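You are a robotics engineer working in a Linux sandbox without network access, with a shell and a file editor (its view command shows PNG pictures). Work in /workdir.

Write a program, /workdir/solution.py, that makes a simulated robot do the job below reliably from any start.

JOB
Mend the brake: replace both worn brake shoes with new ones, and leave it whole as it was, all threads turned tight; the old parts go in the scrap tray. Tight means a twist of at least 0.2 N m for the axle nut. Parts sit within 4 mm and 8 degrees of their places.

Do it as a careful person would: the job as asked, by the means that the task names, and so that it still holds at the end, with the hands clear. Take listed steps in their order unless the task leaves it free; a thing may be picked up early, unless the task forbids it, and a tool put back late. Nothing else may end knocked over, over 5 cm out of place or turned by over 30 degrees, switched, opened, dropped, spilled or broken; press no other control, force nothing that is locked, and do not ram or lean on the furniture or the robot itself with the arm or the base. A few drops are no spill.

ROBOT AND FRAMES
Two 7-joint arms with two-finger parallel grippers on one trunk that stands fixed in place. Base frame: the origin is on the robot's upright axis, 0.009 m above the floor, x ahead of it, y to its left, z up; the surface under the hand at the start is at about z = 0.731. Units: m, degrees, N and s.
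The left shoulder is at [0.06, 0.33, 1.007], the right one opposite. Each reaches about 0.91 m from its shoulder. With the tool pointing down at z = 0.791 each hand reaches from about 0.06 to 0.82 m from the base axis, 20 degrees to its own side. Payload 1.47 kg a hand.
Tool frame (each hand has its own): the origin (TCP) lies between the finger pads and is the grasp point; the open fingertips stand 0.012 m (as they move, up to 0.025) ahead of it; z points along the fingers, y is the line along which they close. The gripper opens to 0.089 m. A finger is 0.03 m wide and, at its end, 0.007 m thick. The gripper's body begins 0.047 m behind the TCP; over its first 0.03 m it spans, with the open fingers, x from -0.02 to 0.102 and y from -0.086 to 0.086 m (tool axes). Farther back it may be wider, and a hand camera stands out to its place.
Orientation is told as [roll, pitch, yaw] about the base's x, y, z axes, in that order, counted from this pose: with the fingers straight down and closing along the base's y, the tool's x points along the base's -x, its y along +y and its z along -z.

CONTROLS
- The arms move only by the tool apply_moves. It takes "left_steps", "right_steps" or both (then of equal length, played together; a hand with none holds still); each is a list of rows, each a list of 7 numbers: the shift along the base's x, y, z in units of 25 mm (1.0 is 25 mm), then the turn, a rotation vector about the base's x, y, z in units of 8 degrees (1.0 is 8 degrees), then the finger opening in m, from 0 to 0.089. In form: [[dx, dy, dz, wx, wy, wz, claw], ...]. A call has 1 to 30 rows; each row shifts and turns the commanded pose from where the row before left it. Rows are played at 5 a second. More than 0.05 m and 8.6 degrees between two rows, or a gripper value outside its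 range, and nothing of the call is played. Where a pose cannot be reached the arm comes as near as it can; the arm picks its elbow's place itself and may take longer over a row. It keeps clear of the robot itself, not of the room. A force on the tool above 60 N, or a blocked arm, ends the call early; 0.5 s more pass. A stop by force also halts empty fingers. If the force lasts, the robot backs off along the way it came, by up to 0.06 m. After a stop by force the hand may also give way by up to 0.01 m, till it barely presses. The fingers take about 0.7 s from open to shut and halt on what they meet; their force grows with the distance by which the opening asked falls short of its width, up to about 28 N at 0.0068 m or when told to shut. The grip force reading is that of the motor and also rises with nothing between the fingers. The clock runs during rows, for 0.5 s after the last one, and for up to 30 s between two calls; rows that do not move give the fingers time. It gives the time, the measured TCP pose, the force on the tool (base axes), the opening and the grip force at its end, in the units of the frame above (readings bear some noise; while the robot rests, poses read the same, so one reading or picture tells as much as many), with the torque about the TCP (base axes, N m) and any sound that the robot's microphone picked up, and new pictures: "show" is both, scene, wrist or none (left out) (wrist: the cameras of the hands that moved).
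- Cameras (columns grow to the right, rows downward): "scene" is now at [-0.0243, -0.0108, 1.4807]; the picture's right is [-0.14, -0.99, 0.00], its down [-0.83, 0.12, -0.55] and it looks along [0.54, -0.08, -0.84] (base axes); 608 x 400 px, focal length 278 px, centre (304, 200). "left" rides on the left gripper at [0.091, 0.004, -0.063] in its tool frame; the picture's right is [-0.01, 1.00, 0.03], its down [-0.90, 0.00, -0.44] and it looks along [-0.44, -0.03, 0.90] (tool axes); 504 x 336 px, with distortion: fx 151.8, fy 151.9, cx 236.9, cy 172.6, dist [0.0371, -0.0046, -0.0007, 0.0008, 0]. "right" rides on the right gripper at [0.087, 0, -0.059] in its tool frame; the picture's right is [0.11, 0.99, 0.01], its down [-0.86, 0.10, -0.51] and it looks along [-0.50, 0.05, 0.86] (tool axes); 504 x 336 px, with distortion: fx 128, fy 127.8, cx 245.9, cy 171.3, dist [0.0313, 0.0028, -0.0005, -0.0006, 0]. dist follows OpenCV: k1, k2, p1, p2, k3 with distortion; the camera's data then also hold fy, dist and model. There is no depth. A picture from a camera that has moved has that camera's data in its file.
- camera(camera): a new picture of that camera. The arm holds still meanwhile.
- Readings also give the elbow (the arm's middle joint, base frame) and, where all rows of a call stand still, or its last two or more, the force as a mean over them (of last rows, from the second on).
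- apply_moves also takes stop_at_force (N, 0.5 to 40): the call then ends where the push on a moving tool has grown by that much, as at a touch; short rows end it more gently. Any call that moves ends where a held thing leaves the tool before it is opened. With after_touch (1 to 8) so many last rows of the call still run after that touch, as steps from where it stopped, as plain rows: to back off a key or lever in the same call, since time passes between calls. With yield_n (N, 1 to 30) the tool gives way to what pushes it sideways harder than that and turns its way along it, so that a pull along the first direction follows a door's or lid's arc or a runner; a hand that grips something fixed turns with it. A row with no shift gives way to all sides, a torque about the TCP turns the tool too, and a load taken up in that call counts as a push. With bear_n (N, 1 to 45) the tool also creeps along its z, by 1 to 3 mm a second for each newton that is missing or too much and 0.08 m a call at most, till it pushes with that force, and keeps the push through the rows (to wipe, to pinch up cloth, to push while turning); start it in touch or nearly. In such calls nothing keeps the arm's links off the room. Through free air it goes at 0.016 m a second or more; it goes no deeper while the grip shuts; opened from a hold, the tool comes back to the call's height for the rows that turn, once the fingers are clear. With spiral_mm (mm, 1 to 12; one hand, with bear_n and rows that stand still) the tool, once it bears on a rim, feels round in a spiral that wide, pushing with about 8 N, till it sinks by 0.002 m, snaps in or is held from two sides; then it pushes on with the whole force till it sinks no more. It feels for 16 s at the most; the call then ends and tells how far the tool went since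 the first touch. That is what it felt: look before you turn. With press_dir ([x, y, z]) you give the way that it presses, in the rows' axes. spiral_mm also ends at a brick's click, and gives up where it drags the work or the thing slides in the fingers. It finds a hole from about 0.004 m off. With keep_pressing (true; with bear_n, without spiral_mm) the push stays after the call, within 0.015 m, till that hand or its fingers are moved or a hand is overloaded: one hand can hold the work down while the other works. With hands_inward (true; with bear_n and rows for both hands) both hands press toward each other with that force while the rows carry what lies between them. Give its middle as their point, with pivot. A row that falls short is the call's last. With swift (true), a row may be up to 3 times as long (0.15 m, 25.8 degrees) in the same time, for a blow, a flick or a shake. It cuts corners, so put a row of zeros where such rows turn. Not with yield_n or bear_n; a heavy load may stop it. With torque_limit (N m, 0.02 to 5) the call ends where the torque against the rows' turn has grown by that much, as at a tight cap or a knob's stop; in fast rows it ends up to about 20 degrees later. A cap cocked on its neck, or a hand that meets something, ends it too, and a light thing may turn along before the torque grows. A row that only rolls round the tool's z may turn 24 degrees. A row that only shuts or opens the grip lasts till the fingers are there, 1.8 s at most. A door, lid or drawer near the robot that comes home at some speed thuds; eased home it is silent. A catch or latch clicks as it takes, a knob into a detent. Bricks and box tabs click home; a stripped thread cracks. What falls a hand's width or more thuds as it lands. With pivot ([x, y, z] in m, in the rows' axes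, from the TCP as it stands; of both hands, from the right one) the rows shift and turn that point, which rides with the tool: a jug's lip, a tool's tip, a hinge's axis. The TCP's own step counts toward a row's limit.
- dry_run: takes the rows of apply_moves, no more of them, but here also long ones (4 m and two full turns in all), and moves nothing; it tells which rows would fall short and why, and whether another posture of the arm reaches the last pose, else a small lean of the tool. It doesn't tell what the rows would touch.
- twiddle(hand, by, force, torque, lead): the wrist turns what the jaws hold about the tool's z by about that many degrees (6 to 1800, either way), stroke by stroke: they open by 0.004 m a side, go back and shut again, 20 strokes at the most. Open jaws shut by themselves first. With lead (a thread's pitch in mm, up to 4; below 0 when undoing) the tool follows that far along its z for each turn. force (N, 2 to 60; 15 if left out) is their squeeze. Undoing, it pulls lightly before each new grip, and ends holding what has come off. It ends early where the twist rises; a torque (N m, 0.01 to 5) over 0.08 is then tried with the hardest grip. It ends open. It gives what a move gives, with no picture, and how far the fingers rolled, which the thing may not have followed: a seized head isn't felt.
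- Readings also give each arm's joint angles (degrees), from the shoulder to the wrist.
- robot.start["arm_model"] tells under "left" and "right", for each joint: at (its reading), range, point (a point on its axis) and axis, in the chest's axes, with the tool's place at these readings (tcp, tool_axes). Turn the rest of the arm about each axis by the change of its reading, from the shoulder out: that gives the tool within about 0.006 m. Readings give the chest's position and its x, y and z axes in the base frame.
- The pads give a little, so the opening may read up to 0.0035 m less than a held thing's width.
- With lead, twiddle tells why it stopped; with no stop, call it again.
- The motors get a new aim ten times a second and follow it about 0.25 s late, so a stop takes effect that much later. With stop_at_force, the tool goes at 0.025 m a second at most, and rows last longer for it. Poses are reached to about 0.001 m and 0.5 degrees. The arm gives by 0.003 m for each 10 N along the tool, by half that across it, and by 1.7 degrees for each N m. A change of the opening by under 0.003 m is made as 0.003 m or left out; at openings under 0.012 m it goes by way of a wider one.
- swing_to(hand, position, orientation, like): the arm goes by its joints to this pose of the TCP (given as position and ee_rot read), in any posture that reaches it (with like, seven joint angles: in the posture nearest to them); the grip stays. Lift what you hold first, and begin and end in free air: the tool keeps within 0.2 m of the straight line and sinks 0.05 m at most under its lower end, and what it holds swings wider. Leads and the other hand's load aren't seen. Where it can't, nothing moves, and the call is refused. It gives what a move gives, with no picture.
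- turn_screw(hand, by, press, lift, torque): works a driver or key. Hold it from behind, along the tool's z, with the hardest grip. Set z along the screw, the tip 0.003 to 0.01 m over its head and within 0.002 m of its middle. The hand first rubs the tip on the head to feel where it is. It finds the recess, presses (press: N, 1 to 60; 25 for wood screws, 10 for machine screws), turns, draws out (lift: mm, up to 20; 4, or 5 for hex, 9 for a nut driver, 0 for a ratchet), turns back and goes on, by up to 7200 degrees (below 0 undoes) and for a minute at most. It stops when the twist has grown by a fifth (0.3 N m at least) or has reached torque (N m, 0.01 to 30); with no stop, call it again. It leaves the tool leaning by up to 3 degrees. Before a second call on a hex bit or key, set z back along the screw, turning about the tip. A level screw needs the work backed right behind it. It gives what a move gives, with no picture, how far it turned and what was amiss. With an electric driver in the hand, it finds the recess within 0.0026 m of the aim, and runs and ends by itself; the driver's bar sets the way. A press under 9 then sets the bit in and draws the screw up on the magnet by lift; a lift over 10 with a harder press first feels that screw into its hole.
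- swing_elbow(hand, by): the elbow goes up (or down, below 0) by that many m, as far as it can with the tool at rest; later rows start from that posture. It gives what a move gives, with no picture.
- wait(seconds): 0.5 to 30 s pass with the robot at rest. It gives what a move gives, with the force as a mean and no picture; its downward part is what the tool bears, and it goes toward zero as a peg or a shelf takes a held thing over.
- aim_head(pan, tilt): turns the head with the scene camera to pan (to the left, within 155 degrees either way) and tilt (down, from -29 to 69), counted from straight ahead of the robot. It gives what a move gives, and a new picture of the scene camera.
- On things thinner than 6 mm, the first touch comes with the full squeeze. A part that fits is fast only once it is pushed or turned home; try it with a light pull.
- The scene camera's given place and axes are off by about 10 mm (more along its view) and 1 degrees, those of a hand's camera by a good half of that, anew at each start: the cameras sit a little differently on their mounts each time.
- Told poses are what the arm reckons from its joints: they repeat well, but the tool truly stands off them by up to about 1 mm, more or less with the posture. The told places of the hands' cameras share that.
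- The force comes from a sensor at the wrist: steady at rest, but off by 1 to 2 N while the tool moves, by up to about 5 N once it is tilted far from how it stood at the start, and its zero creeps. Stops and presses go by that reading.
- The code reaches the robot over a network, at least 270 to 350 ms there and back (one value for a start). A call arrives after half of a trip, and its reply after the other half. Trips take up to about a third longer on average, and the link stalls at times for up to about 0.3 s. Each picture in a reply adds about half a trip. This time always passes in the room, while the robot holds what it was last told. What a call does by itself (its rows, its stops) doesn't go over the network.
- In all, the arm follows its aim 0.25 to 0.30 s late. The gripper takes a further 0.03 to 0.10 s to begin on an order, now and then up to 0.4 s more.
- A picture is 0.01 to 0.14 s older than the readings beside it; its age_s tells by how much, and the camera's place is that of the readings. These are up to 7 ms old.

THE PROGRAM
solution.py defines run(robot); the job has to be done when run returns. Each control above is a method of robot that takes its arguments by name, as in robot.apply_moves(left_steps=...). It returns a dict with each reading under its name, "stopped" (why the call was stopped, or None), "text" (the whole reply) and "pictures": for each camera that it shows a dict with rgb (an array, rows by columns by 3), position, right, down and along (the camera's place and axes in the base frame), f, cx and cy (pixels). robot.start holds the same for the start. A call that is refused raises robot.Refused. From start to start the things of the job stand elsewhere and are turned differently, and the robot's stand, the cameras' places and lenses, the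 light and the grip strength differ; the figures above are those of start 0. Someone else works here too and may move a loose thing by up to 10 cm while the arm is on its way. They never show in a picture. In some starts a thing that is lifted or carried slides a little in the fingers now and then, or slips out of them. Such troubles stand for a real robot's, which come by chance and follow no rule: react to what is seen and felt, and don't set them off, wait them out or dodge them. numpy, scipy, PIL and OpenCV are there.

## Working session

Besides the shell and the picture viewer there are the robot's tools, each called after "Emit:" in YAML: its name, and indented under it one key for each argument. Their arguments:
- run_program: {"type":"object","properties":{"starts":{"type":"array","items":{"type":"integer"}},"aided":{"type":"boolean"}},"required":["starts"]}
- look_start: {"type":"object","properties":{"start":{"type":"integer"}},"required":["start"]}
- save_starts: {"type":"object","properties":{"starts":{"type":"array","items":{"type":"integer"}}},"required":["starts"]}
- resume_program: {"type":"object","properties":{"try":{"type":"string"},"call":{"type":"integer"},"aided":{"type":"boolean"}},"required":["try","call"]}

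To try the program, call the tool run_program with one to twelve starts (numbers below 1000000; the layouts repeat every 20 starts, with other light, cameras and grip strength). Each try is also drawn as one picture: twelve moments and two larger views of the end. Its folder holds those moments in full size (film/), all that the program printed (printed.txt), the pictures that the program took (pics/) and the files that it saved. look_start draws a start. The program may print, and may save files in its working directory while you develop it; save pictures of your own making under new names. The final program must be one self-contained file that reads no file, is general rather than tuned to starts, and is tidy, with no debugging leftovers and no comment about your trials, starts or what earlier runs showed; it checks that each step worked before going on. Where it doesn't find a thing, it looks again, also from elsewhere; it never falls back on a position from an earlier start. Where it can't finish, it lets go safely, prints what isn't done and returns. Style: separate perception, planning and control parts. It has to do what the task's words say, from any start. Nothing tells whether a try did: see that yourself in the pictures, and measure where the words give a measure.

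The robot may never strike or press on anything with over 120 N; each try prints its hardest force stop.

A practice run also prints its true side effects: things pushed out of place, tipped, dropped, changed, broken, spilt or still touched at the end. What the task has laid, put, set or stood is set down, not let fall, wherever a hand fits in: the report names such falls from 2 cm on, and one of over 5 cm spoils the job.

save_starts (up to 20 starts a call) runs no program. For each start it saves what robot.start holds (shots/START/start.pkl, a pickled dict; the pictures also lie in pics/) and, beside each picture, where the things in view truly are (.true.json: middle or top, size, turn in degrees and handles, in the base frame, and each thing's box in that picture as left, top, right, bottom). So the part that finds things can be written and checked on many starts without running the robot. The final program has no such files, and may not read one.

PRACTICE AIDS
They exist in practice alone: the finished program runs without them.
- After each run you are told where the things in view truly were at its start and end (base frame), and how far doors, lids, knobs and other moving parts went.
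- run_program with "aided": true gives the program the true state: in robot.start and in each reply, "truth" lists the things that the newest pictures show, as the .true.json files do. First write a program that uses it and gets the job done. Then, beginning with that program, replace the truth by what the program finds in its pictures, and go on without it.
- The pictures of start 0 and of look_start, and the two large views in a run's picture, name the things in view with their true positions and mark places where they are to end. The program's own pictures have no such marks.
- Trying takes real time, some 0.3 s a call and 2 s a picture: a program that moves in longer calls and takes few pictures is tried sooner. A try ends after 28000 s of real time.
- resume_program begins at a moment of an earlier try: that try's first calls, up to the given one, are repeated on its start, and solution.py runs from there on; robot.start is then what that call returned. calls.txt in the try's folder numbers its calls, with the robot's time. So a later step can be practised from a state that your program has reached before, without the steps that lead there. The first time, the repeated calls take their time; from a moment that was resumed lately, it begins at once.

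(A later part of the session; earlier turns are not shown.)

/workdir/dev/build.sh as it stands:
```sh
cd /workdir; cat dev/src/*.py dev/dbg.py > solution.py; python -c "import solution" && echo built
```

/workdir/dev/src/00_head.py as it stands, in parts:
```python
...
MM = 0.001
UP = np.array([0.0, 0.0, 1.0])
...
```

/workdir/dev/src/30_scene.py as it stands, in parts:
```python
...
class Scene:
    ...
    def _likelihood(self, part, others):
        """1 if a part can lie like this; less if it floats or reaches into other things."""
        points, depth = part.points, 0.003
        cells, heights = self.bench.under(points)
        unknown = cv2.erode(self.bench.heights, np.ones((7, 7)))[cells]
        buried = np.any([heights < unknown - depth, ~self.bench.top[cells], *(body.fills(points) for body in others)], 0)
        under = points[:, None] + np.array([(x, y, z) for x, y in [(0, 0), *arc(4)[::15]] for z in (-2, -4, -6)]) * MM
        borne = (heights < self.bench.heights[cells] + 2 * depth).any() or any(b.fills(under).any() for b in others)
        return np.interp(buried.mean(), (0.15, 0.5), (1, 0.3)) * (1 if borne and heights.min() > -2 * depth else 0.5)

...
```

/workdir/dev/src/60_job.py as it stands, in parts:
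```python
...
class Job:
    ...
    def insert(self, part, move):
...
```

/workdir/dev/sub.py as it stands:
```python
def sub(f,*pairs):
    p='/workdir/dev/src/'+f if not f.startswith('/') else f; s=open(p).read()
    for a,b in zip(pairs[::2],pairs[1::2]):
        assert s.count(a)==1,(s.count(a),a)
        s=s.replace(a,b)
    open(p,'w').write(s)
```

```bash
cd /workdir && cat dev/src/60_job.py dev/dbg.py
```

```text
# ======================================================================================
# The job
# ======================================================================================

PITCH = 1.75             # of the axle's thread (mm)
TIGHT, FIRM = 0.23, 0.3  # the least twist that will do for the nut, and the twist aimed at (N m)
HOVER = shift(z=-0.028)  # from a grip back to where the hand takes its last look

# Places in the brake's frame over which the hands look down on the bench.
VIEWPOINTS = {"left": ((-0.22, -0.08), (-0.03, -0.16)), "right": ((0.3, -0.02), (0.13, -0.13))}
FURTHER_VIEWPOINTS = (((-0.2, 0.02), (0.2, -0.05)), ((-0.3, -0.04), (0.1, 0.02)), ((-0.12, -0.12), (0.28, -0.14)))


class Job:
    ATTEMPTS = 10

    def __init__(self, robot):
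        self.robot = robot
        self.arms = [Arm(robot, side) for side in ("left", "right")]
        self.scene = self.planner = None
        self.cruise = BENCH_HEIGHT + CRUISE + 0.01

    def steps(self):
        return [
            ("find the brake, the new shoes and the scrap tray", self.survey),
            ("take off the nut", lambda: self.park(self.scene.nut)),
            ("take off the washer", lambda: self.park(self.scene.washer)),
            ("take off the drum", lambda: self.park(self.scene.drum)),
            ("take off the spring", lambda: self.park(self.scene.spring)),
            ("scrap the left shoe", lambda: self.scrap(self.scene.worn_shoes[1])),
            ("scrap the right shoe", lambda: self.scrap(self.scene.worn_shoes[0])),
            ("fit the right shoe", lambda: self.fit_shoe(self.scene.new_shoes[0])),
            ("fit the left shoe", lambda: self.fit_shoe(self.scene.new_shoes[1])),
            ("fit the spring", lambda: self.fit(self.scene.spring)),
            ("fit the drum", lambda: self.fit(self.scene.drum)),
            ("fit the washer", lambda: self.fit(self.scene.washer)),
            ("fit and tighten the nut", lambda: self.fit(self.scene.nut)),
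            ("see that both worn shoes lie in the tray", self.check_tray)]

    # ---- Looking

    def send(self, arm, target):
        """Bring an arm to a pose, or over it, with the other arm out of the way."""
        for other in self.arms:
            if other is not arm:
                other.retire(self.cruise)
        arm.travel(target, self.cruise)

    def look_from(self, arm, pose, opening):
        self.send(arm, pose)
        if abs(arm.claw - opening) > MM / 10:
            arm.grip(opening)
        return arm.look()

    def look_down(self, arm, place):
        return self.look_from(arm, looking_down(arm, place), WIDE)

    def look_round(self, arm, centre, openings):
        """Views from a hand that turns over a point, one for each opening of its fingers."""
        over = shift(*centre[:2], self.cruise)
        headings = arm.kinematics.outward(over) + np.linspace(-140, 140, len(openings))
        return [self.look_from(arm, arm.kinematics.within_reach(over @ turn(z=heading) @ DOWN), opening)
                for heading, opening in zip(headings, openings)]

    def measure_brake(self, pan):
        """Find the brake and correct the hands' cameras by it. Returns it with the far and the near views."""
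        for arm in self.arms:
            arm.retire(self.cruise)
        brake = spot_brake(View(self.robot.aim_head(pan=pan, tilt=54)["pictures"]["scene"], Camera("scene")))
        overviews, close_views = [], []
        for arm in sorted(self.arms, key=lambda arm: arm.kinematics.radius(brake.pose)):
            far = [self.look_down(arm, brake.pose @ shift(*place)) for place in VIEWPOINTS[arm.side]]
            near = self.look_round(arm, brake.pose[:3, 3], (0.07, 0.05, 0.035, 0.018))
            calibrate(arm.camera, far + near, brake, first=not overviews)
            overviews, close_views = overviews + far, close_views + near
        self.scene = Scene(brake)
        self.scene.find_nut(close_views)
        return brake, overviews, close_views

    def survey(self):
        brake, overviews, close_views = first_success(self.measure_brake, (0, 25, -25))
        scene = self.scene
        self.planner, self.cruise = Planner(scene, self.arms), scene.cruise

        def find_things(viewpoints):
            for place in (scene.frame @ shift(*viewpoint) for viewpoint in viewpoints):
                overviews.append(self.look_down(self.planner.nearest_arm(place), place))
            scene.find_tray(overviews)
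            scene.find_new_shoes(overviews)
            scene.bench.survey(overviews + close_views, [brake], scene.bodies)

        first_success(find_things, ((), *FURTHER_VIEWPOINTS))
        for arm in sorted(self.arms, key=lambda arm: arm.resting):
            self.touch_bench(arm)

    def touch_bench(self, arm):
        pose, opening = self.planner.sounding(arm)
        self.send(arm, pose)
        arm.grip(opening)
        arm.feel(shift(z=0.007) @ pose, 6)
        arm.feel(shift(z=-0.007) @ pose, 3.5, 0.0015)
        if distance(arm.pose, pose) < 0.005:
            arm.trim = shift(z=arm.pose[2, 3] - pose[2, 3])

    def find(self, part):
        """Look for a part that has fallen or has been moved."""
        def seen_near(centre):
            views = self.look_round(self.planner.nearest_arm(shift(*centre)), centre, [WIDE] * 5)
            return self.scene.locate(part, views, centre)

        for centre in self.planner.lookouts(part):
            if seen_near(centre) and (norm((part.middle - centre)[:2]) < 0.05 or seen_near(self.planner.lookouts(part)[0])):
                return
        raise Trouble(f"the {part.name} is nowhere to be seen")

    def find_tray(self):
        def look(offset):
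            place = shift(*self.scene.tray.pose[:3, 3]) @ shift(*offset)
            self.scene.find_tray([self.look_down(self.planner.nearest_arm(place), place)])

        first_success(look, [(0, 0), (-0.08, 0), (0, 0.08), (0, -0.08)])

    def look_after(self, bodies):
        for body in bodies:
            if body is self.scene.tray:
                self.find_tray()
            else:
                self.find(body)

    # ---- Taking a part

    def approach(self, part, plan):
        """Plan a move and bring its hand over the part. Whatever is no longer in its place is looked for first."""
        sought = []
        while True:
            move = plan(part)
            view = self.look_from(move.arm, part.pose @ move.grip.tool @ HOVER, move.grip.opening)
            gone = self.scene.missing(view, part) + ([] if self.scene.confirm(part, view) else [part])
            gone = [body for body in gone if body not in sought]
            if not gone:
                return move
            self.look_after(gone)
            sought += gone

    def pick_up(self, part, move):
        arm, grip, scene = move.arm, move.grip, self.scene
        arm.hold = grip
        arm.feel(part.pose @ grip.tool @ HOVER, 8)
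        if not scene.confirm(part, arm.look()):
            raise Setback(f"the {part.name} is not where it was")
        target = arm.trim @ part.pose @ grip.tool
        arm.move(target @ HOVER)
        if arm.feel(target, 4, 0.003) > 0.003:
            raise Setback(f"the fingers met something beside the {part.name}")
        if abs(arm.pose[2, 3] - target[2, 3]) > 0.0004 and not arm.stop:
            arm.move(shift(z=target[2, 3] - arm.pose[2, 3]) @ arm.aim)
        if part is scene.nut and scene.on_axle(part):
            self.unscrew(arm)
        arm.take(part, grip)

    def centre_on_axle(self, arm):
        upright = turn(z=bearing(arm.pose[:3, 0])) @ DOWN
        arm.move(shift(*self.scene.stand.pose[:2, 3], arm.pose[2, 3]) @ upright)

    def unscrew(self, arm):
        for _ in range(6):
            if "come off" in arm.twiddle(by=-720, force=30, lead=-PITCH * self.scene.scale):
                return
            self.centre_on_axle(arm)
        raise Setback("the axle nut does not come off")

    # ---- Putting a part down

    def bring(self, arm, goal):
        """Lift the load clear and carry it to over a pose."""
        way = self.planner.way(arm, goal @ arm.hold.tool)
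        if way[0, 2, 3] > arm.aim[2, 3] and arm.feel(way[0], 25) > 0.005:
            name, arm.load = arm.load.name, None
            raise Setback(f"the {name} does not come free")
        arm.move(*way[1:], touch=15)
        if not arm.arrived:
            arm.travel(way[-1], self.cruise + 0.03)

    def follow(self, arm, view):
        self.scene.follow(arm.load, view)
        arm.hold = replace(arm.hold, tool=inv(arm.load.pose) @ arm.pose)

    def set_down(self, part, move):
        arm = move.arm
        self.bring(arm, move.goal)
        self.follow(arm, arm.look())
        target = arm.trim @ move.goal @ arm.hold.tool
        arm.move(at_height(target, arm.aim[2, 3]))
        arm.feel(shift(z=0.008) @ target, 8)
        if arm.feel(shift(z=-0.006) @ target, 4, 0.0015) > 0.02:
            self.scene.blocked.append(replace(part, pose=move.goal))
            raise Setback(f"something is in the way of the {part.name}")
        arm.release()
        part.pose = move.goal
        if not (part.flat and self.scene.confirm(part, arm.look())):
            self.find(part)

    def swing_out(self, shoe, move):
        move.arm.feel(move.goal @ inv(self.scene.seat(shoe)) @ move.arm.aim, 15, 0.003)
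        move.arm.release()
        shoe.pose = move.goal

    def aim_at_seat(self, arm, on_stand):
        """Where the load has to go, by a look at both it and the brake."""
        view = arm.look()
        self.follow(arm, view)
        self.scene.sight_stand(view)
        return self.scene.stand.pose @ on_stand

    def insert(self, part, move):
        arm, scene = move.arm, self.scene
        over = shift(z=(part.entry - part.level) * MM * scene.scale + 0.006) @ arm.trim
        on_stand = inv(scene.stand.pose) @ move.goal
        self.bring(arm, move.goal)
        arm.feel(shift(z=0.003) @ over @ move.goal @ arm.hold.tool, 8)
        for count, offset in enumerate([(0, 0), (0, 0), *arc(0.0012)[::15], *arc(0.0022, 30, 390)[::10]]):
            if count < 2:
                goal = self.aim_at_seat(arm, on_stand)
            target = shift(*offset) @ goal @ arm.hold.tool
            arm.move(over @ target)
            short = arm.feel(shift(z=-0.004) @ arm.trim @ target, 10 if part is scene.drum else 4, 0.0015) - 0.004
            if part is scene.nut or short < 0.003:
                break
            arm.move(over @ target, step=0.005)
        else:
            raise Setback(f"the {part.name} does not go into its place")
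        if part is scene.nut:
            arm.load = None
            self.screw_on(arm)
            goal = goal @ turn(z=bearing((inv(goal) @ arm.pose @ inv(arm.hold.tool))[:3, 0]))
        arm.release()
        part.pose = goal
        if not scene.confirm(part, arm.look()):
            raise Setback(f"the {part.name} does not sit in its place")

    def screw_on(self, arm):
        start = arm.pose
        for _ in range(8):
            if "twist" in arm.twiddle(by=540, force=30, lead=PITCH * self.scene.scale, torque=TIGHT):
                break
            self.centre_on_axle(arm)
        if start[2, 3] - arm.pose[2, 3] < 0.005 or arm.tighten(FIRM) < TIGHT:
            raise Setback("the axle nut does not run down its thread till it is tight")

    def shut(self, shoe):
        """Push a shoe on its pin against the cam. Tells whether it lies there."""
        arm, start, end = self.planner.shutting(shoe)
        self.send(arm, start)
        arm.grip(0)
        arm.feel(arm.trim @ start, 8)
        arm.feel(arm.trim @ end, 6, 0.0015)
        back = shift(*0.3 * (start - end)[:3, 3]) @ arm.aim
        arm.move(back, shift(z=0.04) @ back, step=0.01)
        shoe.pose = self.scene.seat(shoe)
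        return self.scene.confirm(shoe, arm.look()) and distance(shoe.pose, self.scene.seat(shoe)) < 0.003

    # ---- Whole steps

    def carry(self, part, plan):
        """Move a part as planned, and deal with whatever goes wrong on the way."""
        for _ in range(self.ATTEMPTS):
            move = None
            try:
                if any(arm.load for arm in self.arms):
                    self.put_aside(part)
                move = self.approach(part, plan)
                self.pick_up(part, move)
                if self.scene.on_brake(move.goal):
                    (self.swing_out if move.stopover else self.insert)(part, move)
                else:
                    self.set_down(part, move)
                if not move.stopover:
                    return
            except Setback as setback:
                print(f"Trying again: {setback}.")
                if move:
                    move.grip.cost += 0.3
                if not any(arm.load for arm in self.arms):
                    self.open_hands()
                    self.find(part)
        raise Trouble(f"the {part.name} could not be moved")

    def open_hands(self):
        for arm in self.arms:
            if arm.hold and not arm.resting:
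                arm.release()

    def put_aside(self, part):
        self.set_down(part, self.planner.parking(part))
        if part is self.scene.spring:
            for shoe in self.scene.new_shoes:
                if self.scene.on_brake(shoe.pose):
                    self.shut(shoe)

    def park(self, part):
        self.carry(part, self.planner.parking)

    def scrap(self, shoe):
        self.carry(shoe, self.planner.scrapping)

    def fit(self, part):
        self.carry(part, self.planner.fitting)

    def fit_shoe(self, shoe):
        for _ in range(3):
            self.fit(shoe)
            if self.shut(shoe) or self.shut(shoe):
                return
            self.find(shoe)
        raise Trouble(f"the {shoe.name} does not shut")

    def check_tray(self):
        scene = self.scene
        for _ in range(3):
            place = scene.tray.pose
            self.look_after(scene.missing(self.look_down(self.planner.nearest_arm(place), place)))
            strays = [shoe for shoe in scene.worn_shoes if not scene.in_tray(shoe)]
            if not strays:
                return
            self.scrap(strays[0])
        raise Trouble("a worn shoe does not stay in the tray")

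    def withdraw(self):
        """Set down whatever is still held, and take both hands clear."""
        for arm in self.arms:
            with suppress(Trouble, Setback, self.robot.Refused):
                if arm.load:
                    self.set_down(arm.load, self.planner.parking(arm.load))
            with suppress(Setback, self.robot.Refused):
                if arm.load:
                    arm.feel(at_height(arm.aim, self.scene.frame[2, 3]), 4, 0.002)
                    arm.release()
                arm.retire(self.cruise)


def first_success(action, variants):
    """Try an action with one variant after the other, till it has no setback."""
    for variant in variants:
        try:
            return action(variant)
        except Setback as setback:
            reason = str(setback)
    raise Trouble(reason)


def run(robot):
    job = Job(robot)
    steps = job.steps()
    try:
        while steps:
            steps[0][1]()
            steps.pop(0)
        print("The brake has its new shoes and is closed tight; the worn shoes lie in the scrap tray.")
    except (Trouble, Setback, robot.Refused) as trouble:
        print(f"Stopped: {trouble}. Not done: {'; '.join(name for name, _ in steps)}.")
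    job.withdraw()


# ---------------- practice logging ----------------
import pickle, traceback, time as _time
np.set_printoptions(precision=1,suppress=True,linewidth=200)
LOG=[]; CALLS=[]; STOP_AT=0; STATE={'n':0,'truth':[], 't':0,'ag':0}; TRACE=[]
TRUE={'axle nut':'axle nut','washer':'axle washer','drum':'ribbed alloy drum','return spring':'horseshoe return spring','worn':'worn brake shoe','new':'new brake shoe'}
def say(*a):
    TRACE.append(' '.join(map(str,('[%d %.0fs]'%(STATE['n'],STATE['t']),*a))))
    if a[0] in('SETBACK','DROP'): _print(TRACE[-1])
_print=print
def print(*a):
    say('PRINT',*a)
    if not str(a[0]).startswith('Trying'): _print(str(a[0])[-400:] if 'Traceback' in str(a[0]) else str(a[0])[:90 if 'Stopped' in str(a[0]) else 9])
class Spy:
    def __init__(s,r): s.r=r; s.start=r.start; s.Refused=r.Refused
    def __getattr__(s,k):
        def f(**kw):
            try: r=getattr(s.r,k)(**kw)
            except s.Refused as e: say('   REFUSED',k,str(e)[:100],{a:np.round(b,3).tolist() for a,b in kw.items() if a!='hand'}); raise
            STATE['n']+=1
            STATE['t']=r.get('time_s',STATE['t'])
            side=kw.get('hand') or ('left' if 'left_steps' in kw else 'right' if 'right_steps' in kw else None)
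            if side:
                arm={a.side:a for a in STATE['job'].arms}[side]
                CALLS.append('%d %s %s %s rows %s aim %s pos %s rot %s J %s F %s w %s | %s'%(STATE['n'],'/'.join([x.name for x in traceback.extract_stack() if x.name not in('f','g','<lambda>','run','<listcomp>')][-3:]),k,side[0],len(kw.get(side+'_steps',[])),np.array(kw.get('position',arm.aim[:3,3]))*1000,np.array(r[side+'_position'])*1000,r[side+'_ee_rot'],np.rint(r[side+'_joint angles']).astype(int),r[side+'_force'],r[side+'_gripper_width'],
                    ' '.join(l for l in r.get('text','').split('\n') if not l.startswith(('left_','right_','chest','head pan','time_s','truth')))[:260]))
                if STATE['n']==STOP_AT: raise RuntimeError('stop')
            for name,p in (r.get('pictures') or {}).items():
                STATE['truth']=r.get('truth') or []; job=STATE['job']; arm={a.side:a for a in job.arms}.get(name)
                sc=job.scene
                LOG.append(dict(tag='/'.join([x.name for x in traceback.extract_stack() if x.name not in('f','g','<lambda>','run','look','look_from','<listcomp>')][-2:]),n=STATE['n'],cam=name,pic=p,opening=arm and arm.opening,bracket=arm and arm.camera.bracket,truth=r.get('truth'),
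                    load=arm and arm.load and arm.load.name,parts=sc and {q.name:q.pose for q in sc.parts},sides=sc and {q.name:q.side for q in sc.parts},tray=sc and sc.tray and (sc.tray.pose,sc.tray.scale)))
            if r.get('stopped') or k=='twiddle':
                side=kw.get('hand') or ('left' if 'left_steps' in kw else 'right')
                say('  ',k,side[0],'STOP',(r.get('stopped') or '').replace('the force on the tool changed by as much as was asked','touch').split('; the commanded')[0].split('hand): ')[-1][:150],np.array(r[side+'_position'])*1000,r[side+'_force'],r[side+'_gripper_width'],(r[side+'_ee_rot'],r[side+'_torque']) if k=='twiddle' else '')
            for line in r.get('text','').split('\n'):
                if 'heard' in line or 'sound' in line: say('   SOUND',line[:150])
            if r.get('stops so far')!=STATE.get('stops') and r.get('stops so far'): STATE['stops']=r.get('stops so far'); say('   STOPS',STATE['stops'])
            return r
        return f
def off(part):
    ts=[t for t in STATE['truth'] if t['name']==(TRUE.get(part.name) or TRUE[part.name.split()[0]])]
    c=transform(part.placing,{'washer':(0,0,2.5),'axle nut':(0,0,5.5),'drum':(0,0,31.2),'return spring':(0,-4.7,8)}.get(part.name) or (part.side*(32 if 'new' in part.name else 30.7),0,12))
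    if not ts: return ''
    t=min(ts,key=lambda t:norm(c-t['centre'])); return 'err %s yaw %.0f/%s tilt %.0f/%s'%((c-t['centre'])*1000,bearing(part.pose[:3,0]),t.get('yaw'),np.degrees(np.arccos(np.clip(part.pose[2,2],-1,1))),t.get('tilt'))
def trace(cls,name,show):
    f=getattr(cls,name)
    def g(*a,**k):
        before=a[1].pose if len(a)>1 and isinstance(a[1],Part) else None
        t=_time.process_time(); r=f(*a,**k); s=show(a,r,before)
        if s: say(name,s,'(%.1fs)'%(_time.process_time()-t))
        return r
    setattr(cls,name,g)
_bf=best_fit
def best_fit(*a,**k):
    r=_bf(*a,**k); STATE['ag']=r[0]; STATE.setdefault('ags',[]).append((getattr(a[0],'name','tray' if a[0].shape is TRAY else '')[:6],round(float(r[0]),2))); return r
def ags(): return STATE.pop('ags',[])
def moved(a,r,b): return '%s %s ag %s moved %s %s %s'%(a[1].name,r,sorted([x[1] for x in ags()])[-2:],(a[1].middle-replace(a[1],pose=b).middle)*1000,rotation_between(b,a[1].pose),off(a[1]))
for n in ('confirm','follow','locate'): trace(Scene,n,moved)
trace(Scene,'missing',lambda a,r,b:'%s %s'%('GONE %s'%[getattr(x,'name','tray') for x in r] if r else '',ags()))
trace(Scene,'sight_stand',lambda a,r,b:'%s'%((a[0].stand.pose-a[0].frame)[:3,3]*1000))
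for n in ('parking','scrapping','fitting'): trace(Planner,n,lambda a,r,b:'== %s %s cost %.1f %s %s'%(a[1].name,r.arm.side,r.cost,'STOPOVER'*r.stopover,(r.goal@r.grip.tool)[:3,3]*1000))
trace(Job,'survey',lambda a,r,b:'%s scale %.3f trims %s %s'%(a[0].scene.frame[:3,3]*1000,a[0].scene.scale,np.array([x.trim[2,3]*1000 for x in a[0].arms]),len(ags())))
trace(Arm,'tighten',lambda a,r,b:'%.2f'%r)
trace(Arm,'feel',lambda a,r,b:len(a)>3 and a[3]==0.0015 and a[0].load and '%s %s short %.1f'%(traceback.extract_stack()[-3].name,a[0].load.name,r*1000-(4 if traceback.extract_stack()[-3].name=='insert' else 6)))
_init=Job.__init__
def _i(s,r): STATE['job']=s; _init(s,r)
Job.__init__=_i
_si=Setback.__init__
Setback.__init__=lambda s,*a:(say('SETBACK',*a),_si(s,*a))[1]
_run=run
def run(robot):
    try: _run(Spy(robot))
    except Exception: print(traceback.format_exc())
    finally:
        job=STATE['job']; sc=job.scene
        LOG.append(dict(corr={a.side:a.camera.correction for a in job.arms},frame=sc and sc.frame,scale=sc and sc.scale,bench=sc and (sc.bench.top,sc.bench.heights),start={k:v for k,v in robot.start.items() if k!='pictures'}))
        pickle.dump(LOG,open('log.pkl','wb')); open('moves.txt','w').write('\n'.join(CALLS)+'\n'); open('trace.txt','w').write('\n'.join(TRACE)+'\n')
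```

```bash
cd /workdir && python3 - <<'E'
import sys; sys.path.insert(0,'dev')
from sub import sub
sub('dev/src/30_scene.py',
"""        points, depth = part.points, 0.003
""","""        points, depth = part.points + MM * UP, 0.003
""")
E
cat dev/sub.py; grep -n "points, depth" dev/src/30_scene.py; bash dev/build.sh
```

```text
def sub(f,*pairs):
    p='/workdir/dev/src/'+f if not f.startswith('/') else f; s=open(p).read()
    for a,b in zip(pairs[::2],pairs[1::2]):
        assert s.count(a)==1,(s.count(a),a)
        s=s.replace(a,b)
    open(p,'w').write(s)
380:        points, depth = part.points, 0.003
builtTraceback (most recent call last):
  File "<stdin>", line 3, in <module>
  File "/workdir/dev/sub.py", line 2, in sub
    p='/workdir/dev/src/'+f if not f.startswith('/') else f; s=open(p).read()
                                                               ~~~~^^^
FileNotFoundError: [Errno 2] No such file or directory: '/workdir/dev/src/dev/src/30_scene.py'
```

```bash
cd /workdir && python3 - <<'E'
import sys; sys.path.insert(0,'dev')
from sub import sub
sub('30_scene.py',
"""        points, depth = part.points, 0.003
""","""        points, depth = part.points + MM * UP, 0.003
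""")
E
grep -n "points, depth" dev/src/30_scene.py; bash dev/build.sh
```

```text
380:        points, depth = part.points + MM * UP, 0.003
built
```

Emit:
run_program:
  starts: [21,28,37,38,39,40,42,46,47,51,52,53]
  aided: true

```text
start 21: the program ran to its end; ended at 1271 s after 408 calls; force stops 0; side effects: none; picture: runs/031_start21/film.png
truly, at the start (base frame, m): new brake shoe middle [0.562, -0.285, 0.756], turned -84.0 degrees; new brake shoe middle [0.393, -0.12, 0.756], turned -82.0 degrees; ribbed alloy drum middle [0.508, -0.027, 0.81], turned -95.0 degrees; axle washer middle [0.508, -0.027, 0.844], turned -95.0 degrees; axle nut middle [0.508, -0.027, 0.854], turned 36.0 degrees; scrap top [0.519, 0.182, 0.748], turned -109.0 degrees; cylinder barrel middle [0.379, -0.347, 0.784], turned -92.0 degrees; scrap tray middle [0.519, 0.182, 0.759], turned -109.0 degrees; cylinder head middle [0.504, -0.462, 0.766], turned -115.0 degrees; dowel pin middle [0.376, -0.513, 0.768], turned -95.0 degrees; head washer middle [0.326, -0.509, 0.776], turned -95.0 degrees
truly, at the end (base frame, m): ribbed alloy drum middle [0.508, -0.027, 0.81], turned -95.0 degrees; axle washer middle [0.509, -0.026, 0.844], turned -35.0 degrees; axle nut middle [0.508, -0.027, 0.852], turned -114.0 degrees; worn brake shoe middle [0.534, 0.23, 0.76], turned -109.0 degrees; worn brake shoe middle [0.506, 0.146, 0.76], turned 69.0 degrees; scrap top [0.519, 0.182, 0.748], turned -109.0 degrees; head washer middle [0.326, -0.509, 0.776], turned -95.0 degrees; head washer middle [0.321, -0.557, 0.776], turned -95.0 degrees; head washer middle [0.317, -0.604, 0.776], turned -95.0 degrees; spark plug middle [0.367, -0.609, 0.787], turned -95.0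 degrees; cylinder barrel middle [0.379, -0.347, 0.784], turned -92.0 degrees; cylinder head middle [0.504, -0.462, 0.766], turned -115.0 degrees; reed valve middle [0.358, -0.705, 0.766], turned -95.0 degrees
[283 794s] SETBACK the return spring slipped out of the fingers
The brake

start 28: the program ran to its end; ended at 1440 s after 473 calls; force stops 0; side effects: none; picture: runs/031_start28/film.png
truly, at the start (base frame, m): new brake shoe middle [0.641, -0.199, 0.756], turned -83.0 degrees; new brake shoe middle [0.659, -0.059, 0.756], turned -93.0 degrees; ribbed alloy drum middle [0.655, 0.073, 0.81], turned -75.0 degrees; axle washer middle [0.655, 0.073, 0.844], turned -75.0 degrees; axle nut middle [0.655, 0.073, 0.855], turned -110.0 degrees; scrap top [0.612, 0.273, 0.748], turned -63.0 degrees; scrap tray middle [0.612, 0.273, 0.757], turned -63.0 degrees; cylinder barrel middle [0.63, -0.344, 0.781], turned -71.0 degrees
truly, at the end (base frame, m): ribbed alloy drum middle [0.655, 0.074, 0.81], turned -75.0 degrees; axle washer middle [0.654, 0.074, 0.844], turned 15.0 degrees; axle nut middle [0.655, 0.073, 0.852], turned -103.0 degrees; worn brake shoe middle [0.593, 0.308, 0.76], turned 121.0 degrees; worn brake shoe middle [0.628, 0.235, 0.76], turned 119.0 degrees; scrap top [0.612, 0.273, 0.748], turned -63.0 degrees
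[291 822s] SETBACK the new left shoe is not where it was
The brake

start 37: the program ran to its end; ended at 1599 s after 519 calls; force stops 0; side effects: none; picture: runs/031_start37/film.png
truly, at the start (base frame, m): new brake shoe middle [0.435, -0.191, 0.75], turned -20.0 degrees; new brake shoe middle [0.532, -0.079, 0.75], turned -105.0 degrees; ribbed alloy drum middle [0.51, 0.09, 0.801], turned -81.0 degrees; axle washer middle [0.51, 0.09, 0.832], turned -81.0 degrees; axle nut middle [0.51, 0.09, 0.842], turned 62.0 degrees; scrap top [0.492, 0.29, 0.742], turned -73.0 degrees; scrap tray middle [0.492, 0.29, 0.752], turned -73.0 degrees; cylinder barrel middle [0.5, -0.308, 0.777], turned -80.0 degrees; cylinder head middle [0.664, -0.278, 0.761], turned -124.0 degrees; brake leaflet middle [0.764, 0.035, 0.87], turned -88.0 degrees; head washer middle [0.454, -0.422, 0.77], turned -81.0 degrees
truly, at the end (base frame, m): ribbed alloy drum middle [0.51, 0.091, 0.801], turned -81.0 degrees; axle washer middle [0.509, 0.09, 0.832], turned -21.0 degrees; axle nut middle [0.51, 0.09, 0.84], turned 29.0 degrees; worn brake shoe middle [0.495, 0.238, 0.754], turned 106.0 degrees; worn brake shoe middle [0.48, 0.327, 0.754], turned 114.0 degrees; scrap top [0.492, 0.29, 0.742], turned -73.0 degrees; head washer middle [0.461, -0.469, 0.77], turned -81.0 degrees; head washer middle [0.454, -0.422, 0.77], turned -81.0 degrees; head washer middle [0.469, -0.517, 0.77], turned -81.0 degrees; spark plug middle [0.518, -0.509, 0.781], turned -81.0 degrees; dowel pin middle [0.511, -0.462, 0.763], turned -81.0 degrees; cylinder barrel middle [0.5, -0.308, 0.777], turned -80.0 degrees; reed valve middle [0.533, -0.604, 0.761], turned -81.0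 degrees; scrap tray middle [0.492, 0.29, 0.752], turned -73.0 degrees
[225 694s] SETBACK the new right shoe is not where it was
[345 1031s] SETBACK the new left shoe slipped out of the fingers
The brake

start 38: the program ran to its end; ended at 1338 s after 413 calls; force stops 0; side effects: none; picture: runs/031_start38/film.png
truly, at the start (base frame, m): new brake shoe middle [0.683, -0.215, 0.743], turned 95.0 degrees; new brake shoe middle [0.623, -0.106, 0.743], turned -80.0 degrees; ribbed alloy drum middle [0.667, 0.009, 0.798], turned -81.0 degrees; axle washer middle [0.667, 0.009, 0.832], turned -81.0 degrees; axle nut middle [0.667, 0.009, 0.842], turned 108.0 degrees; scrap top [0.638, 0.222, 0.736], turned -84.0 degrees; cylinder barrel middle [0.619, -0.363, 0.772], turned -100.0 degrees
truly, at the end (base frame, m): ribbed alloy drum middle [0.667, 0.01, 0.798], turned -81.0 degrees; axle washer middle [0.667, 0.009, 0.832], turned 39.0 degrees; axle nut middle [0.667, 0.009, 0.839], turned -127.0 degrees; worn brake shoe middle [0.643, 0.273, 0.747], turned -80.0 degrees; worn brake shoe middle [0.643, 0.172, 0.747], turned 99.0 degrees; scrap top [0.638, 0.222, 0.736], turned -84.0 degrees
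The brake

start 39: the program ran to its end; ended at 1269 s after 392 calls; force stops 0; side effects: none; picture: runs/031_start39/film.png
truly, at the start (base frame, m): new brake shoe middle [0.605, -0.21, 0.756], turned 179.0 degrees; new brake shoe middle [0.439, -0.125, 0.756], turned -74.0 degrees; ribbed alloy drum middle [0.531, 0.028, 0.807], turned -86.0 degrees; axle washer middle [0.531, 0.028, 0.839], turned -86.0 degrees; axle nut middle [0.531, 0.028, 0.848], turned -96.0 degrees; scrap top [0.485, 0.238, 0.749], turned -69.0 degrees; scrap tray middle [0.485, 0.238, 0.759], turned -69.0 degrees; brake leaflet middle [0.76, 0.067, 0.88], turned -88.0 degrees; cylinder barrel middle [0.494, -0.367, 0.784], turned -69.0 degrees
truly, at the end (base frame, m): ribbed alloy drum middle [0.531, 0.028, 0.807], turned -86.0 degrees; axle washer middle [0.531, 0.029, 0.839], turned 4.0 degrees; axle nut middle [0.531, 0.028, 0.847], turned 171.0 degrees; worn brake shoe middle [0.501, 0.202, 0.76], turned 111.0 degrees; worn brake shoe middle [0.469, 0.276, 0.76], turned 108.0 degrees; scrap top [0.485, 0.238, 0.749], turned -69.0 degrees; head washer middle [0.431, -0.477, 0.776], turned -86.0 degrees; head washer middle [0.435, -0.525, 0.776], turned -86.0 degrees; head washer middle [0.438, -0.573, 0.776], turned -86.0 degrees; dowel pin middle [0.481, -0.474, 0.769], turned -86.0 degrees; dowel pin middle [0.485, -0.522, 0.769], turned -86.0 degrees; spark plug middle [0.488, -0.569, 0.787], turned -86.0 degrees; cylinder barrel middle [0.494, -0.367, 0.784], turned -69.0 degrees; reed valve middle [0.495, -0.665, 0.767], turned -86.0 degrees
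The brake

start 40: the program ran to its end; ended at 1332 s after 373 calls; force stops 0; side effects: bk shoe0 on the floor; en washer1 was pushed out of place; picture: runs/031_start40/film.png
truly, at the start (base frame, m): new brake shoe middle [0.349, -0.26, 0.743], turned -124.0 degrees; new brake shoe middle [0.379, -0.156, 0.743], turned -112.0 degrees; ribbed alloy drum middle [0.483, 0.0, 0.797], turned -92.0 degrees; axle washer middle [0.483, 0.0, 0.83], turned -92.0 degrees; axle nut middle [0.483, 0.0, 0.84], turned 61.0 degrees; scrap top [0.485, 0.204, 0.735], turned -104.0 degrees; scrap tray middle [0.485, 0.204, 0.744], turned -104.0 degrees; cylinder barrel middle [0.336, -0.381, 0.77], turned -101.0 degrees; cylinder head middle [0.513, -0.348, 0.753], turned -82.0 degrees
truly, at the end (base frame, m): new brake shoe middle [-0.811, -0.522, 0.021], turned 85.0 degrees; new brake shoe middle [0.379, -0.156, 0.743], turned -112.0 degrees; horseshoe return spring middle [0.341, 0.264, 0.735], turned -91.0 degrees; ribbed alloy drum middle [0.53, -0.192, 0.762], turned -92.0 degrees; axle washer middle [0.322, -0.045, 0.733], turned -92.0 degrees; axle nut middle [0.326, 0.065, 0.736], turned 60.0 degrees; worn brake shoe middle [0.495, 0.254, 0.746], turned -106.0 degrees; worn brake shoe middle [0.479, 0.165, 0.746], turned -107.0 degrees; scrap top [0.485, 0.204, 0.735], turned -104.0 degrees; head washer middle [0.333, -0.493, 0.762], turned -92.0 degrees; cylinder barrel middle [0.336, -0.381, 0.77], turned -101.0 degrees; head washer middle [0.33, -0.589, 0.762], turned -90.0 degrees; spark plug middle [0.38, -0.59, 0.773], turned -92.0 degrees; head washer middle [0.355, -0.601, 0.754], turned -104.0 degrees; reed valve middle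 [0.378, -0.686, 0.753], turned -92.0 degrees; cylinder head middle [0.513, -0.348, 0.753], turned -82.0 degrees
Stopped: the new right shoe is nowhere to be seen. Not done: fit the right shoe; fit the l

start 42: the program ran to its end; ended at 1357 s after 413 calls; force stops 0; side effects: none; picture: runs/031_start42/film.png
truly, at the start (base frame, m): new brake shoe middle [0.482, -0.306, 0.752], turned -54.0 degrees; new brake shoe middle [0.454, -0.206, 0.752], turned -88.0 degrees; ribbed alloy drum middle [0.433, -0.068, 0.805], turned -90.0 degrees; axle washer middle [0.433, -0.068, 0.838], turned -90.0 degrees; axle nut middle [0.433, -0.068, 0.848], turned -51.0 degrees; scrap top [0.424, 0.139, 0.744], turned -98.0 degrees; scrap tray middle [0.424, 0.139, 0.754], turned -98.0 degrees; cylinder barrel middle [0.285, -0.468, 0.78], turned -78.0 degrees; brake leaflet middle [0.69, -0.141, 0.864], turned -100.0 degrees; cylinder head middle [0.54, -0.471, 0.762], turned -67.0 degrees; dowel pin middle [0.347, -0.565, 0.764], turned -90.0 degrees; head washer middle [0.297, -0.565, 0.772], turned -90.0 degrees
truly, at the end (base frame, m): ribbed alloy drum middle [0.433, -0.068, 0.805], turned -90.0 degrees; axle washer middle [0.433, -0.068, 0.838], turned -60.0 degrees; axle nut middle [0.433, -0.068, 0.846], turned 161.0 degrees; worn brake shoe middle [0.419, 0.091, 0.756], turned -104.0 degrees; worn brake shoe middle [0.436, 0.189, 0.756], turned -90.0 degrees; scrap top [0.424, 0.139, 0.744], turned -98.0 degrees; cylinder barrel middle [0.285, -0.468, 0.78], turned -78.0 degrees; head washer middle [0.297, -0.565, 0.772], turned -90.0 degrees; head washer middle [0.297, -0.613, 0.772], turned -90.0 degrees; head washer middle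 [0.297, -0.661, 0.772], turned -90.0 degrees; spark plug middle [0.347, -0.661, 0.783], turned -90.0 degrees; cylinder head middle [0.54, -0.471, 0.762], turned -67.0 degrees; reed valve middle [0.347, -0.757, 0.762], turned -90.0 degrees
The brake

start 46: the program ran to its end; ended at 1204 s after 398 calls; force stops 0; side effects: none; picture: runs/031_start46/film.png
truly, at the start (base frame, m): new brake shoe middle [0.547, -0.081, 0.761], turned 25.0 degrees; new brake shoe middle [0.429, 0.016, 0.761], turned -70.0 degrees; ribbed alloy drum middle [0.498, 0.147, 0.814], turned -79.0 degrees; axle washer middle [0.498, 0.147, 0.846], turned -79.0 degrees; axle nut middle [0.498, 0.147, 0.856], turned 37.0 degrees; scrap top [0.468, 0.346, 0.753], turned -94.0 degrees; scrap tray middle [0.468, 0.346, 0.763], turned -94.0 degrees; cylinder barrel middle [0.472, -0.208, 0.788], turned -62.0 degrees
truly, at the end (base frame, m): ribbed alloy drum middle [0.499, 0.147, 0.814], turned -79.0 degrees; axle washer middle [0.499, 0.148, 0.846], turned -49.0 degrees; axle nut middle [0.498, 0.147, 0.854], turned 122.0 degrees; worn brake shoe middle [0.471, 0.395, 0.765], turned -93.0 degrees; worn brake shoe middle [0.465, 0.295, 0.765], turned 85.0 degrees; scrap top [0.468, 0.346, 0.753], turned -94.0 degrees; head washer middle [0.481, -0.461, 0.781], turned -79.0 degrees; head washer middle [0.472, -0.414, 0.781], turned -79.0 degrees; head washer middle [0.462, -0.367, 0.781], turned -79.0 degrees; spark plug middle [0.53, -0.451, 0.792], turned -79.0 degrees; scrap tray middle [0.468, 0.346, 0.763], turned -94.0 degrees; reed valve middle [0.549, -0.545, 0.771], turned -79.0 degrees
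The brake

start 47: the program ran to its end; ended at 1133 s after 377 calls; force stops 0; side effects: none; picture: runs/031_start47/film.png
truly, at the start (base frame, m): new brake shoe middle [0.592, -0.2, 0.743], turned -106.0 degrees; new brake shoe middle [0.467, -0.095, 0.743], turned -89.0 degrees; ribbed alloy drum middle [0.564, 0.056, 0.796], turned -103.0 degrees; axle washer middle [0.564, 0.056, 0.829], turned -103.0 degrees; axle nut middle [0.564, 0.056, 0.84], turned 119.0 degrees; scrap top [0.586, 0.255, 0.735], turned -91.0 degrees; cylinder barrel middle [0.372, -0.247, 0.769], turned -56.0 degrees; scrap tray middle [0.586, 0.255, 0.746], turned -91.0 degrees
truly, at the end (base frame, m): ribbed alloy drum middle [0.564, 0.056, 0.796], turned -103.0 degrees; axle washer middle [0.564, 0.056, 0.829], turned -72.0 degrees; axle nut middle [0.564, 0.056, 0.837], turned -157.0 degrees; worn brake shoe middle [0.589, 0.296, 0.747], turned 93.0 degrees; worn brake shoe middle [0.584, 0.214, 0.747], turned 91.0 degrees; scrap top [0.586, 0.255, 0.735], turned -91.0 degrees; head washer middle [0.302, -0.493, 0.763], turned -103.0 degrees; spark plug middle [0.351, -0.504, 0.774], turned -103.0 degrees; head washer middle [0.312, -0.446, 0.763], turned -103.0 degrees; head washer middle [0.323, -0.4, 0.763], turned -103.0 degrees; dowel pin middle [0.372, -0.41, 0.755], turned -103.0 degrees; reed valve middle [0.33, -0.598, 0.753], turned -103.0 degrees; cylinder barrel middle [0.372, -0.247, 0.769], turned -56.0 degrees; cylinder head middle [0.536, -0.383, 0.753], turned -97.0 degrees
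The brake

start 51: the program ran to its end; ended at 881 s after 284 calls; force stops 0; side effects: none; picture: runs/031_start51/film.png
truly, at the start (base frame, m): new brake shoe middle [0.514, -0.4, 0.761], turned 108.0 degrees; new brake shoe middle [0.441, -0.276, 0.761], turned -74.0 degrees; ribbed alloy drum middle [0.512, -0.137, 0.815], turned -102.0 degrees; axle washer middle [0.512, -0.137, 0.848], turned -102.0 degrees; axle nut middle [0.512, -0.137, 0.858], turned -146.0 degrees; scrap top [0.567, 0.062, 0.753], turned -103.0 degrees; scrap tray middle [0.567, 0.062, 0.763], turned -103.0 degrees; cylinder barrel middle [0.309, -0.497, 0.788], turned -117.0 degrees; cylinder head middle [0.535, -0.517, 0.771], turned -55.0 degrees
truly, at the end (base frame, m): new brake shoe middle [0.6, -0.19, 0.779], turned 85.0 degrees; new brake shoe middle [0.441, -0.276, 0.761], turned -74.0 degrees; horseshoe return spring middle [0.423, 0.117, 0.753], turned -102.0 degrees; ribbed alloy drum middle [0.329, -0.182, 0.78], turned -102.0 degrees; axle washer middle [0.389, 0.052, 0.751], turned -102.0 degrees; axle nut middle [0.37, -0.037, 0.754], turned -108.0 degrees; worn brake shoe middle [0.558, 0.014, 0.765], turned 80.0 degrees; worn brake shoe middle [0.576, 0.112, 0.765], turned 78.0 degrees; scrap top [0.567, 0.062, 0.753], turned -103.0 degrees; cylinder barrel middle [0.309, -0.497, 0.788], turned -117.0 degrees; head washer middle [0.277, -0.596, 0.78], turned -102.0 degrees; head washer middle [0.267, -0.643, 0.78], turned -102.0 degrees; head washer middle [0.257, -0.69, 0.78], turned -102.0 degrees; spark plug middle [0.306, -0.7, 0.792], turned -102.0 degrees; cylinder head middle [0.535, -0.517, 0.771], turned -55.0 degrees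; reed valve middle [0.287, -0.794, 0.771], turned -102.0 degrees
[80 390s] SETBACK the axle nut slipped out of the fingers
[258 777s] SETBACK the new right shoe slipped out of the fingers
Stopped: no hand has the reach and the room to move the new right shoe. Not done: fit the

start 52: the program ran to its end; ended at 1392 s after 435 calls; force stops 0; side effects: none; picture: runs/031_start52/film.png
truly, at the start (base frame, m): new brake shoe middle [0.527, -0.206, 0.742], turned -107.0 degrees; new brake shoe middle [0.505, -0.109, 0.742], turned -81.0 degrees; ribbed alloy drum middle [0.449, 0.025, 0.794], turned -87.0 degrees; axle washer middle [0.449, 0.025, 0.826], turned -87.0 degrees; axle nut middle [0.449, 0.025, 0.837], turned -82.0 degrees; scrap top [0.434, 0.235, 0.735], turned -78.0 degrees; scrap tray middle [0.434, 0.235, 0.746], turned -78.0 degrees; cylinder barrel middle [0.356, -0.363, 0.769], turned -76.0 degrees; brake leaflet middle [0.729, 0.036, 0.866], turned -74.0 degrees
truly, at the end (base frame, m): ribbed alloy drum middle [0.449, 0.025, 0.794], turned -87.0 degrees; axle washer middle [0.45, 0.025, 0.826], turned -57.0 degrees; axle nut middle [0.449, 0.025, 0.834], turned -16.0 degrees; worn brake shoe middle [0.425, 0.285, 0.746], turned 96.0 degrees; worn brake shoe middle [0.445, 0.186, 0.746], turned -71.0 degrees; scrap top [0.434, 0.235, 0.735], turned -78.0 degrees; head washer middle [0.341, -0.479, 0.762], turned -87.0 degrees; head washer middle [0.344, -0.527, 0.762], turned -87.0 degrees; head washer middle [0.347, -0.575, 0.762], turned -87.0 degrees; spark plug middle [0.397, -0.572, 0.773], turned -87.0 degrees; cylinder barrel middle [0.356, -0.363, 0.769], turned -76.0 degrees; reed valve middle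 [0.402, -0.668, 0.753], turned -87.0 degrees
truly, parts that move: light switch rocker turns from -7 (shut) to 7 (open) degrees: 7 at the start, 7 to 7 on the way, 7 at the end
The brake

start 53: the program ran to its end; ended at 1320 s after 422 calls; force stops 0; side effects: none; picture: runs/031_start53/film.png
truly, at the start (base frame, m): new brake shoe middle [0.438, -0.237, 0.754], turned 64.0 degrees; new brake shoe middle [0.605, -0.101, 0.754], turned -75.0 degrees; ribbed alloy drum middle [0.538, -0.002, 0.805], turned -82.0 degrees; axle washer middle [0.538, -0.002, 0.836], turned -82.0 degrees; axle nut middle [0.538, -0.002, 0.845], turned -98.0 degrees; scrap top [0.517, 0.199, 0.746], turned -73.0 degrees; scrap tray middle [0.517, 0.199, 0.756], turned -73.0 degrees; cylinder barrel middle [0.529, -0.363, 0.785], turned -112.0 degrees
truly, at the end (base frame, m): ribbed alloy drum middle [0.538, -0.003, 0.805], turned -82.0 degrees; axle washer middle [0.538, -0.002, 0.836], turned -52.0 degrees; axle nut middle [0.538, -0.002, 0.843], turned -2.0 degrees; worn brake shoe middle [0.507, 0.238, 0.758], turned 100.0 degrees; worn brake shoe middle [0.507, 0.17, 0.758], turned 112.0 degrees; scrap top [0.517, 0.199, 0.746], turned -73.0 degrees; head washer middle [0.472, -0.513, 0.774], turned -82.0 degrees; head washer middle [0.478, -0.561, 0.774], turned -82.0 degrees; head washer middle [0.485, -0.608, 0.774], turned -82.0 degrees; dowel pin middle [0.528, -0.554, 0.767], turned -82.0 degrees; cylinder barrel middle [0.529, -0.363, 0.785], turned -112.0 degrees; spark plug middle [0.534, -0.602, 0.785], turned -82.0 degrees
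The brake
```

```bash
cd /workdir && grep -n "" runs/031_start40/trace.txt | sed -n '/fitting/,$p' | cut -c1-260 | head -70; echo; head -5 runs/031_start40/trace.txt | cut -c1-260
```

```text
73:[226 715s] fitting == new right shoe right cost 3.5 STOPOVER [328.  137.7 772.5] (1.0s)
74:[232 727s] missing  [('drum', 0.6), ('new le', 0.68)] (0.2s)
75:[232 727s] confirm new right shoe True ag [0.57] moved [-1.  -0.1 -0. ] [-0.  -0.   0.2] err [-0.5 -1.6  0.1] yaw -123/-124.0 tilt 0/0 (0.1s)
76:[234 732s] confirm new right shoe True ag [0.61] moved [ 0.2  0.7 -0.1] [-0.   0.  -0.2] err [-0.3 -0.9  0. ] yaw -123/-124.0 tilt 0/0 (0.1s)
77:[242 762s] follow new right shoe None ag [0.52, 0.52] moved [-0.5 -1.3  0.4] [-1.1  0.6  0.8] err [-1.  -2.   0.2] yaw -152/-153.0 tilt 1/0 (0.9s)
78:[245 770s]    apply_moves r STOP touch [330.5 139.3 771.8] [0.0, 0.1, 1.0] 0.0081 
79:[246 771s]    apply_moves r STOP touch [329.1 139.  772.1] [0.1, -0.1, 1.6] 0.0081 
80:[246 771s] feel set_down new right shoe short 0.6 (0.0s)
81:[249 774s] confirm new right shoe False ag [0.15] moved [0. 0. 0.] [0. 0. 0.] err [ -8.4  -1.7 -28.9] yaw -153/-153.0 tilt 0/1 (0.2s)
82:[253 785s]    SOUND heard: thud, thud, thud, thud
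83:[263 800s] locate new right shoe False ag [0.31, 0.41] moved [0. 0. 0.] [0. 0. 0.] err [-22.4 270.3   0.1] yaw -153/-112.0 tilt 0/180 (40.5s)
84:[273 849s] locate new right shoe False ag [0.4, 0.43] moved [0. 0. 0.] [0. 0. 0.] err [-22.4 270.3   0.1] yaw -153/-112.0 tilt 0/180 (37.4s)
85:[283 899s] locate new right shoe False ag [0.25, 0.27] moved [0. 0. 0.] [0. 0. 0.] err [-22.4 270.3   0.1] yaw -153/-112.0 tilt 0/180 (39.3s)
86:[294 950s] locate new right shoe False ag [0.28, 0.29] moved [0. 0. 0.] [0. 0. 0.] err [-22.4 270.3   0.1] yaw -153/-112.0 tilt 0/180 (25.5s)
87:[305 996s] locate new right shoe False ag [0.28, 0.28] moved [0. 0. 0.] [0. 0. 0.] err [-22.4 270.3   0.1] yaw -153/-112.0 tilt 0/180 (24.6s)
88:[315 1041s] locate new right shoe False ag [0.29, 0.3] moved [0. 0. 0.] [0. 0. 0.] err [-22.4 270.3   0.1] yaw -153/-112.0 tilt 0/180 (28.1s)
89:[325 1088s] locate new right shoe False ag [0.24, 0.25] moved [0. 0. 0.] [0. 0. 0.] err [-22.4 270.3   0.1] yaw -153/-112.0 tilt 0/180 (38.3s)
90:[338 1146s] locate new right shoe False ag [0.24, 0.31] moved [0. 0. 0.] [0. 0. 0.] err [-22.4 270.3   0.1] yaw -153/-112.0 tilt 0/180 (36.5s)
91:[349 1196s] locate new right shoe False ag [0.27, 0.28] moved [0. 0. 0.] [0. 0. 0.] err [-22.4 270.3   0.1] yaw -153/-112.0 tilt 0/180 (36.5s)
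92:[360 1247s] locate new right shoe False ag [0.39, 0.39] moved [0. 0. 0.] [0. 0. 0.] err [-22.4 270.3   0.1] yaw -153/-112.0 tilt 0/180 (33.1s)
93:[371 1298s] locate new right shoe False ag [0.31, 0.32] moved [0. 0. 0.] [0. 0. 0.] err [-22.4 270.3   0.1] yaw -153/-112.0 tilt 0/180 (36.7s)
94:[371 1298s] PRINT Stopped: the new right shoe is nowhere to be seen. Not done: fit the right shoe; fit the left shoe; fit the spring; fit the drum; fit the washer; fit and tighten the nut; see that both worn shoes lie in the tray.

[45 135s]    apply_moves l STOP touch [ 519.9 -150.7  756.2] [-0.1, 0.0, 0.4] 0.018 
[46 137s]    apply_moves l STOP touch [ 519.8 -150.9  756.1] [0.3, -0.3, 0.6] 0.018 
[55 161s]    apply_moves r STOP touch [ 519.9 -150.2  756.2] [0.5, -0.1, 1.3] 0.018 
[56 163s]    apply_moves r STOP touch [ 519.6 -150.2  756.2] [0.5, 0.2, 0.9] 0.018 
[56 163s] survey [483.7   0.5 731.2] scale 0.994 trims [-0.9 -0.8] 13 (49.3s)
```

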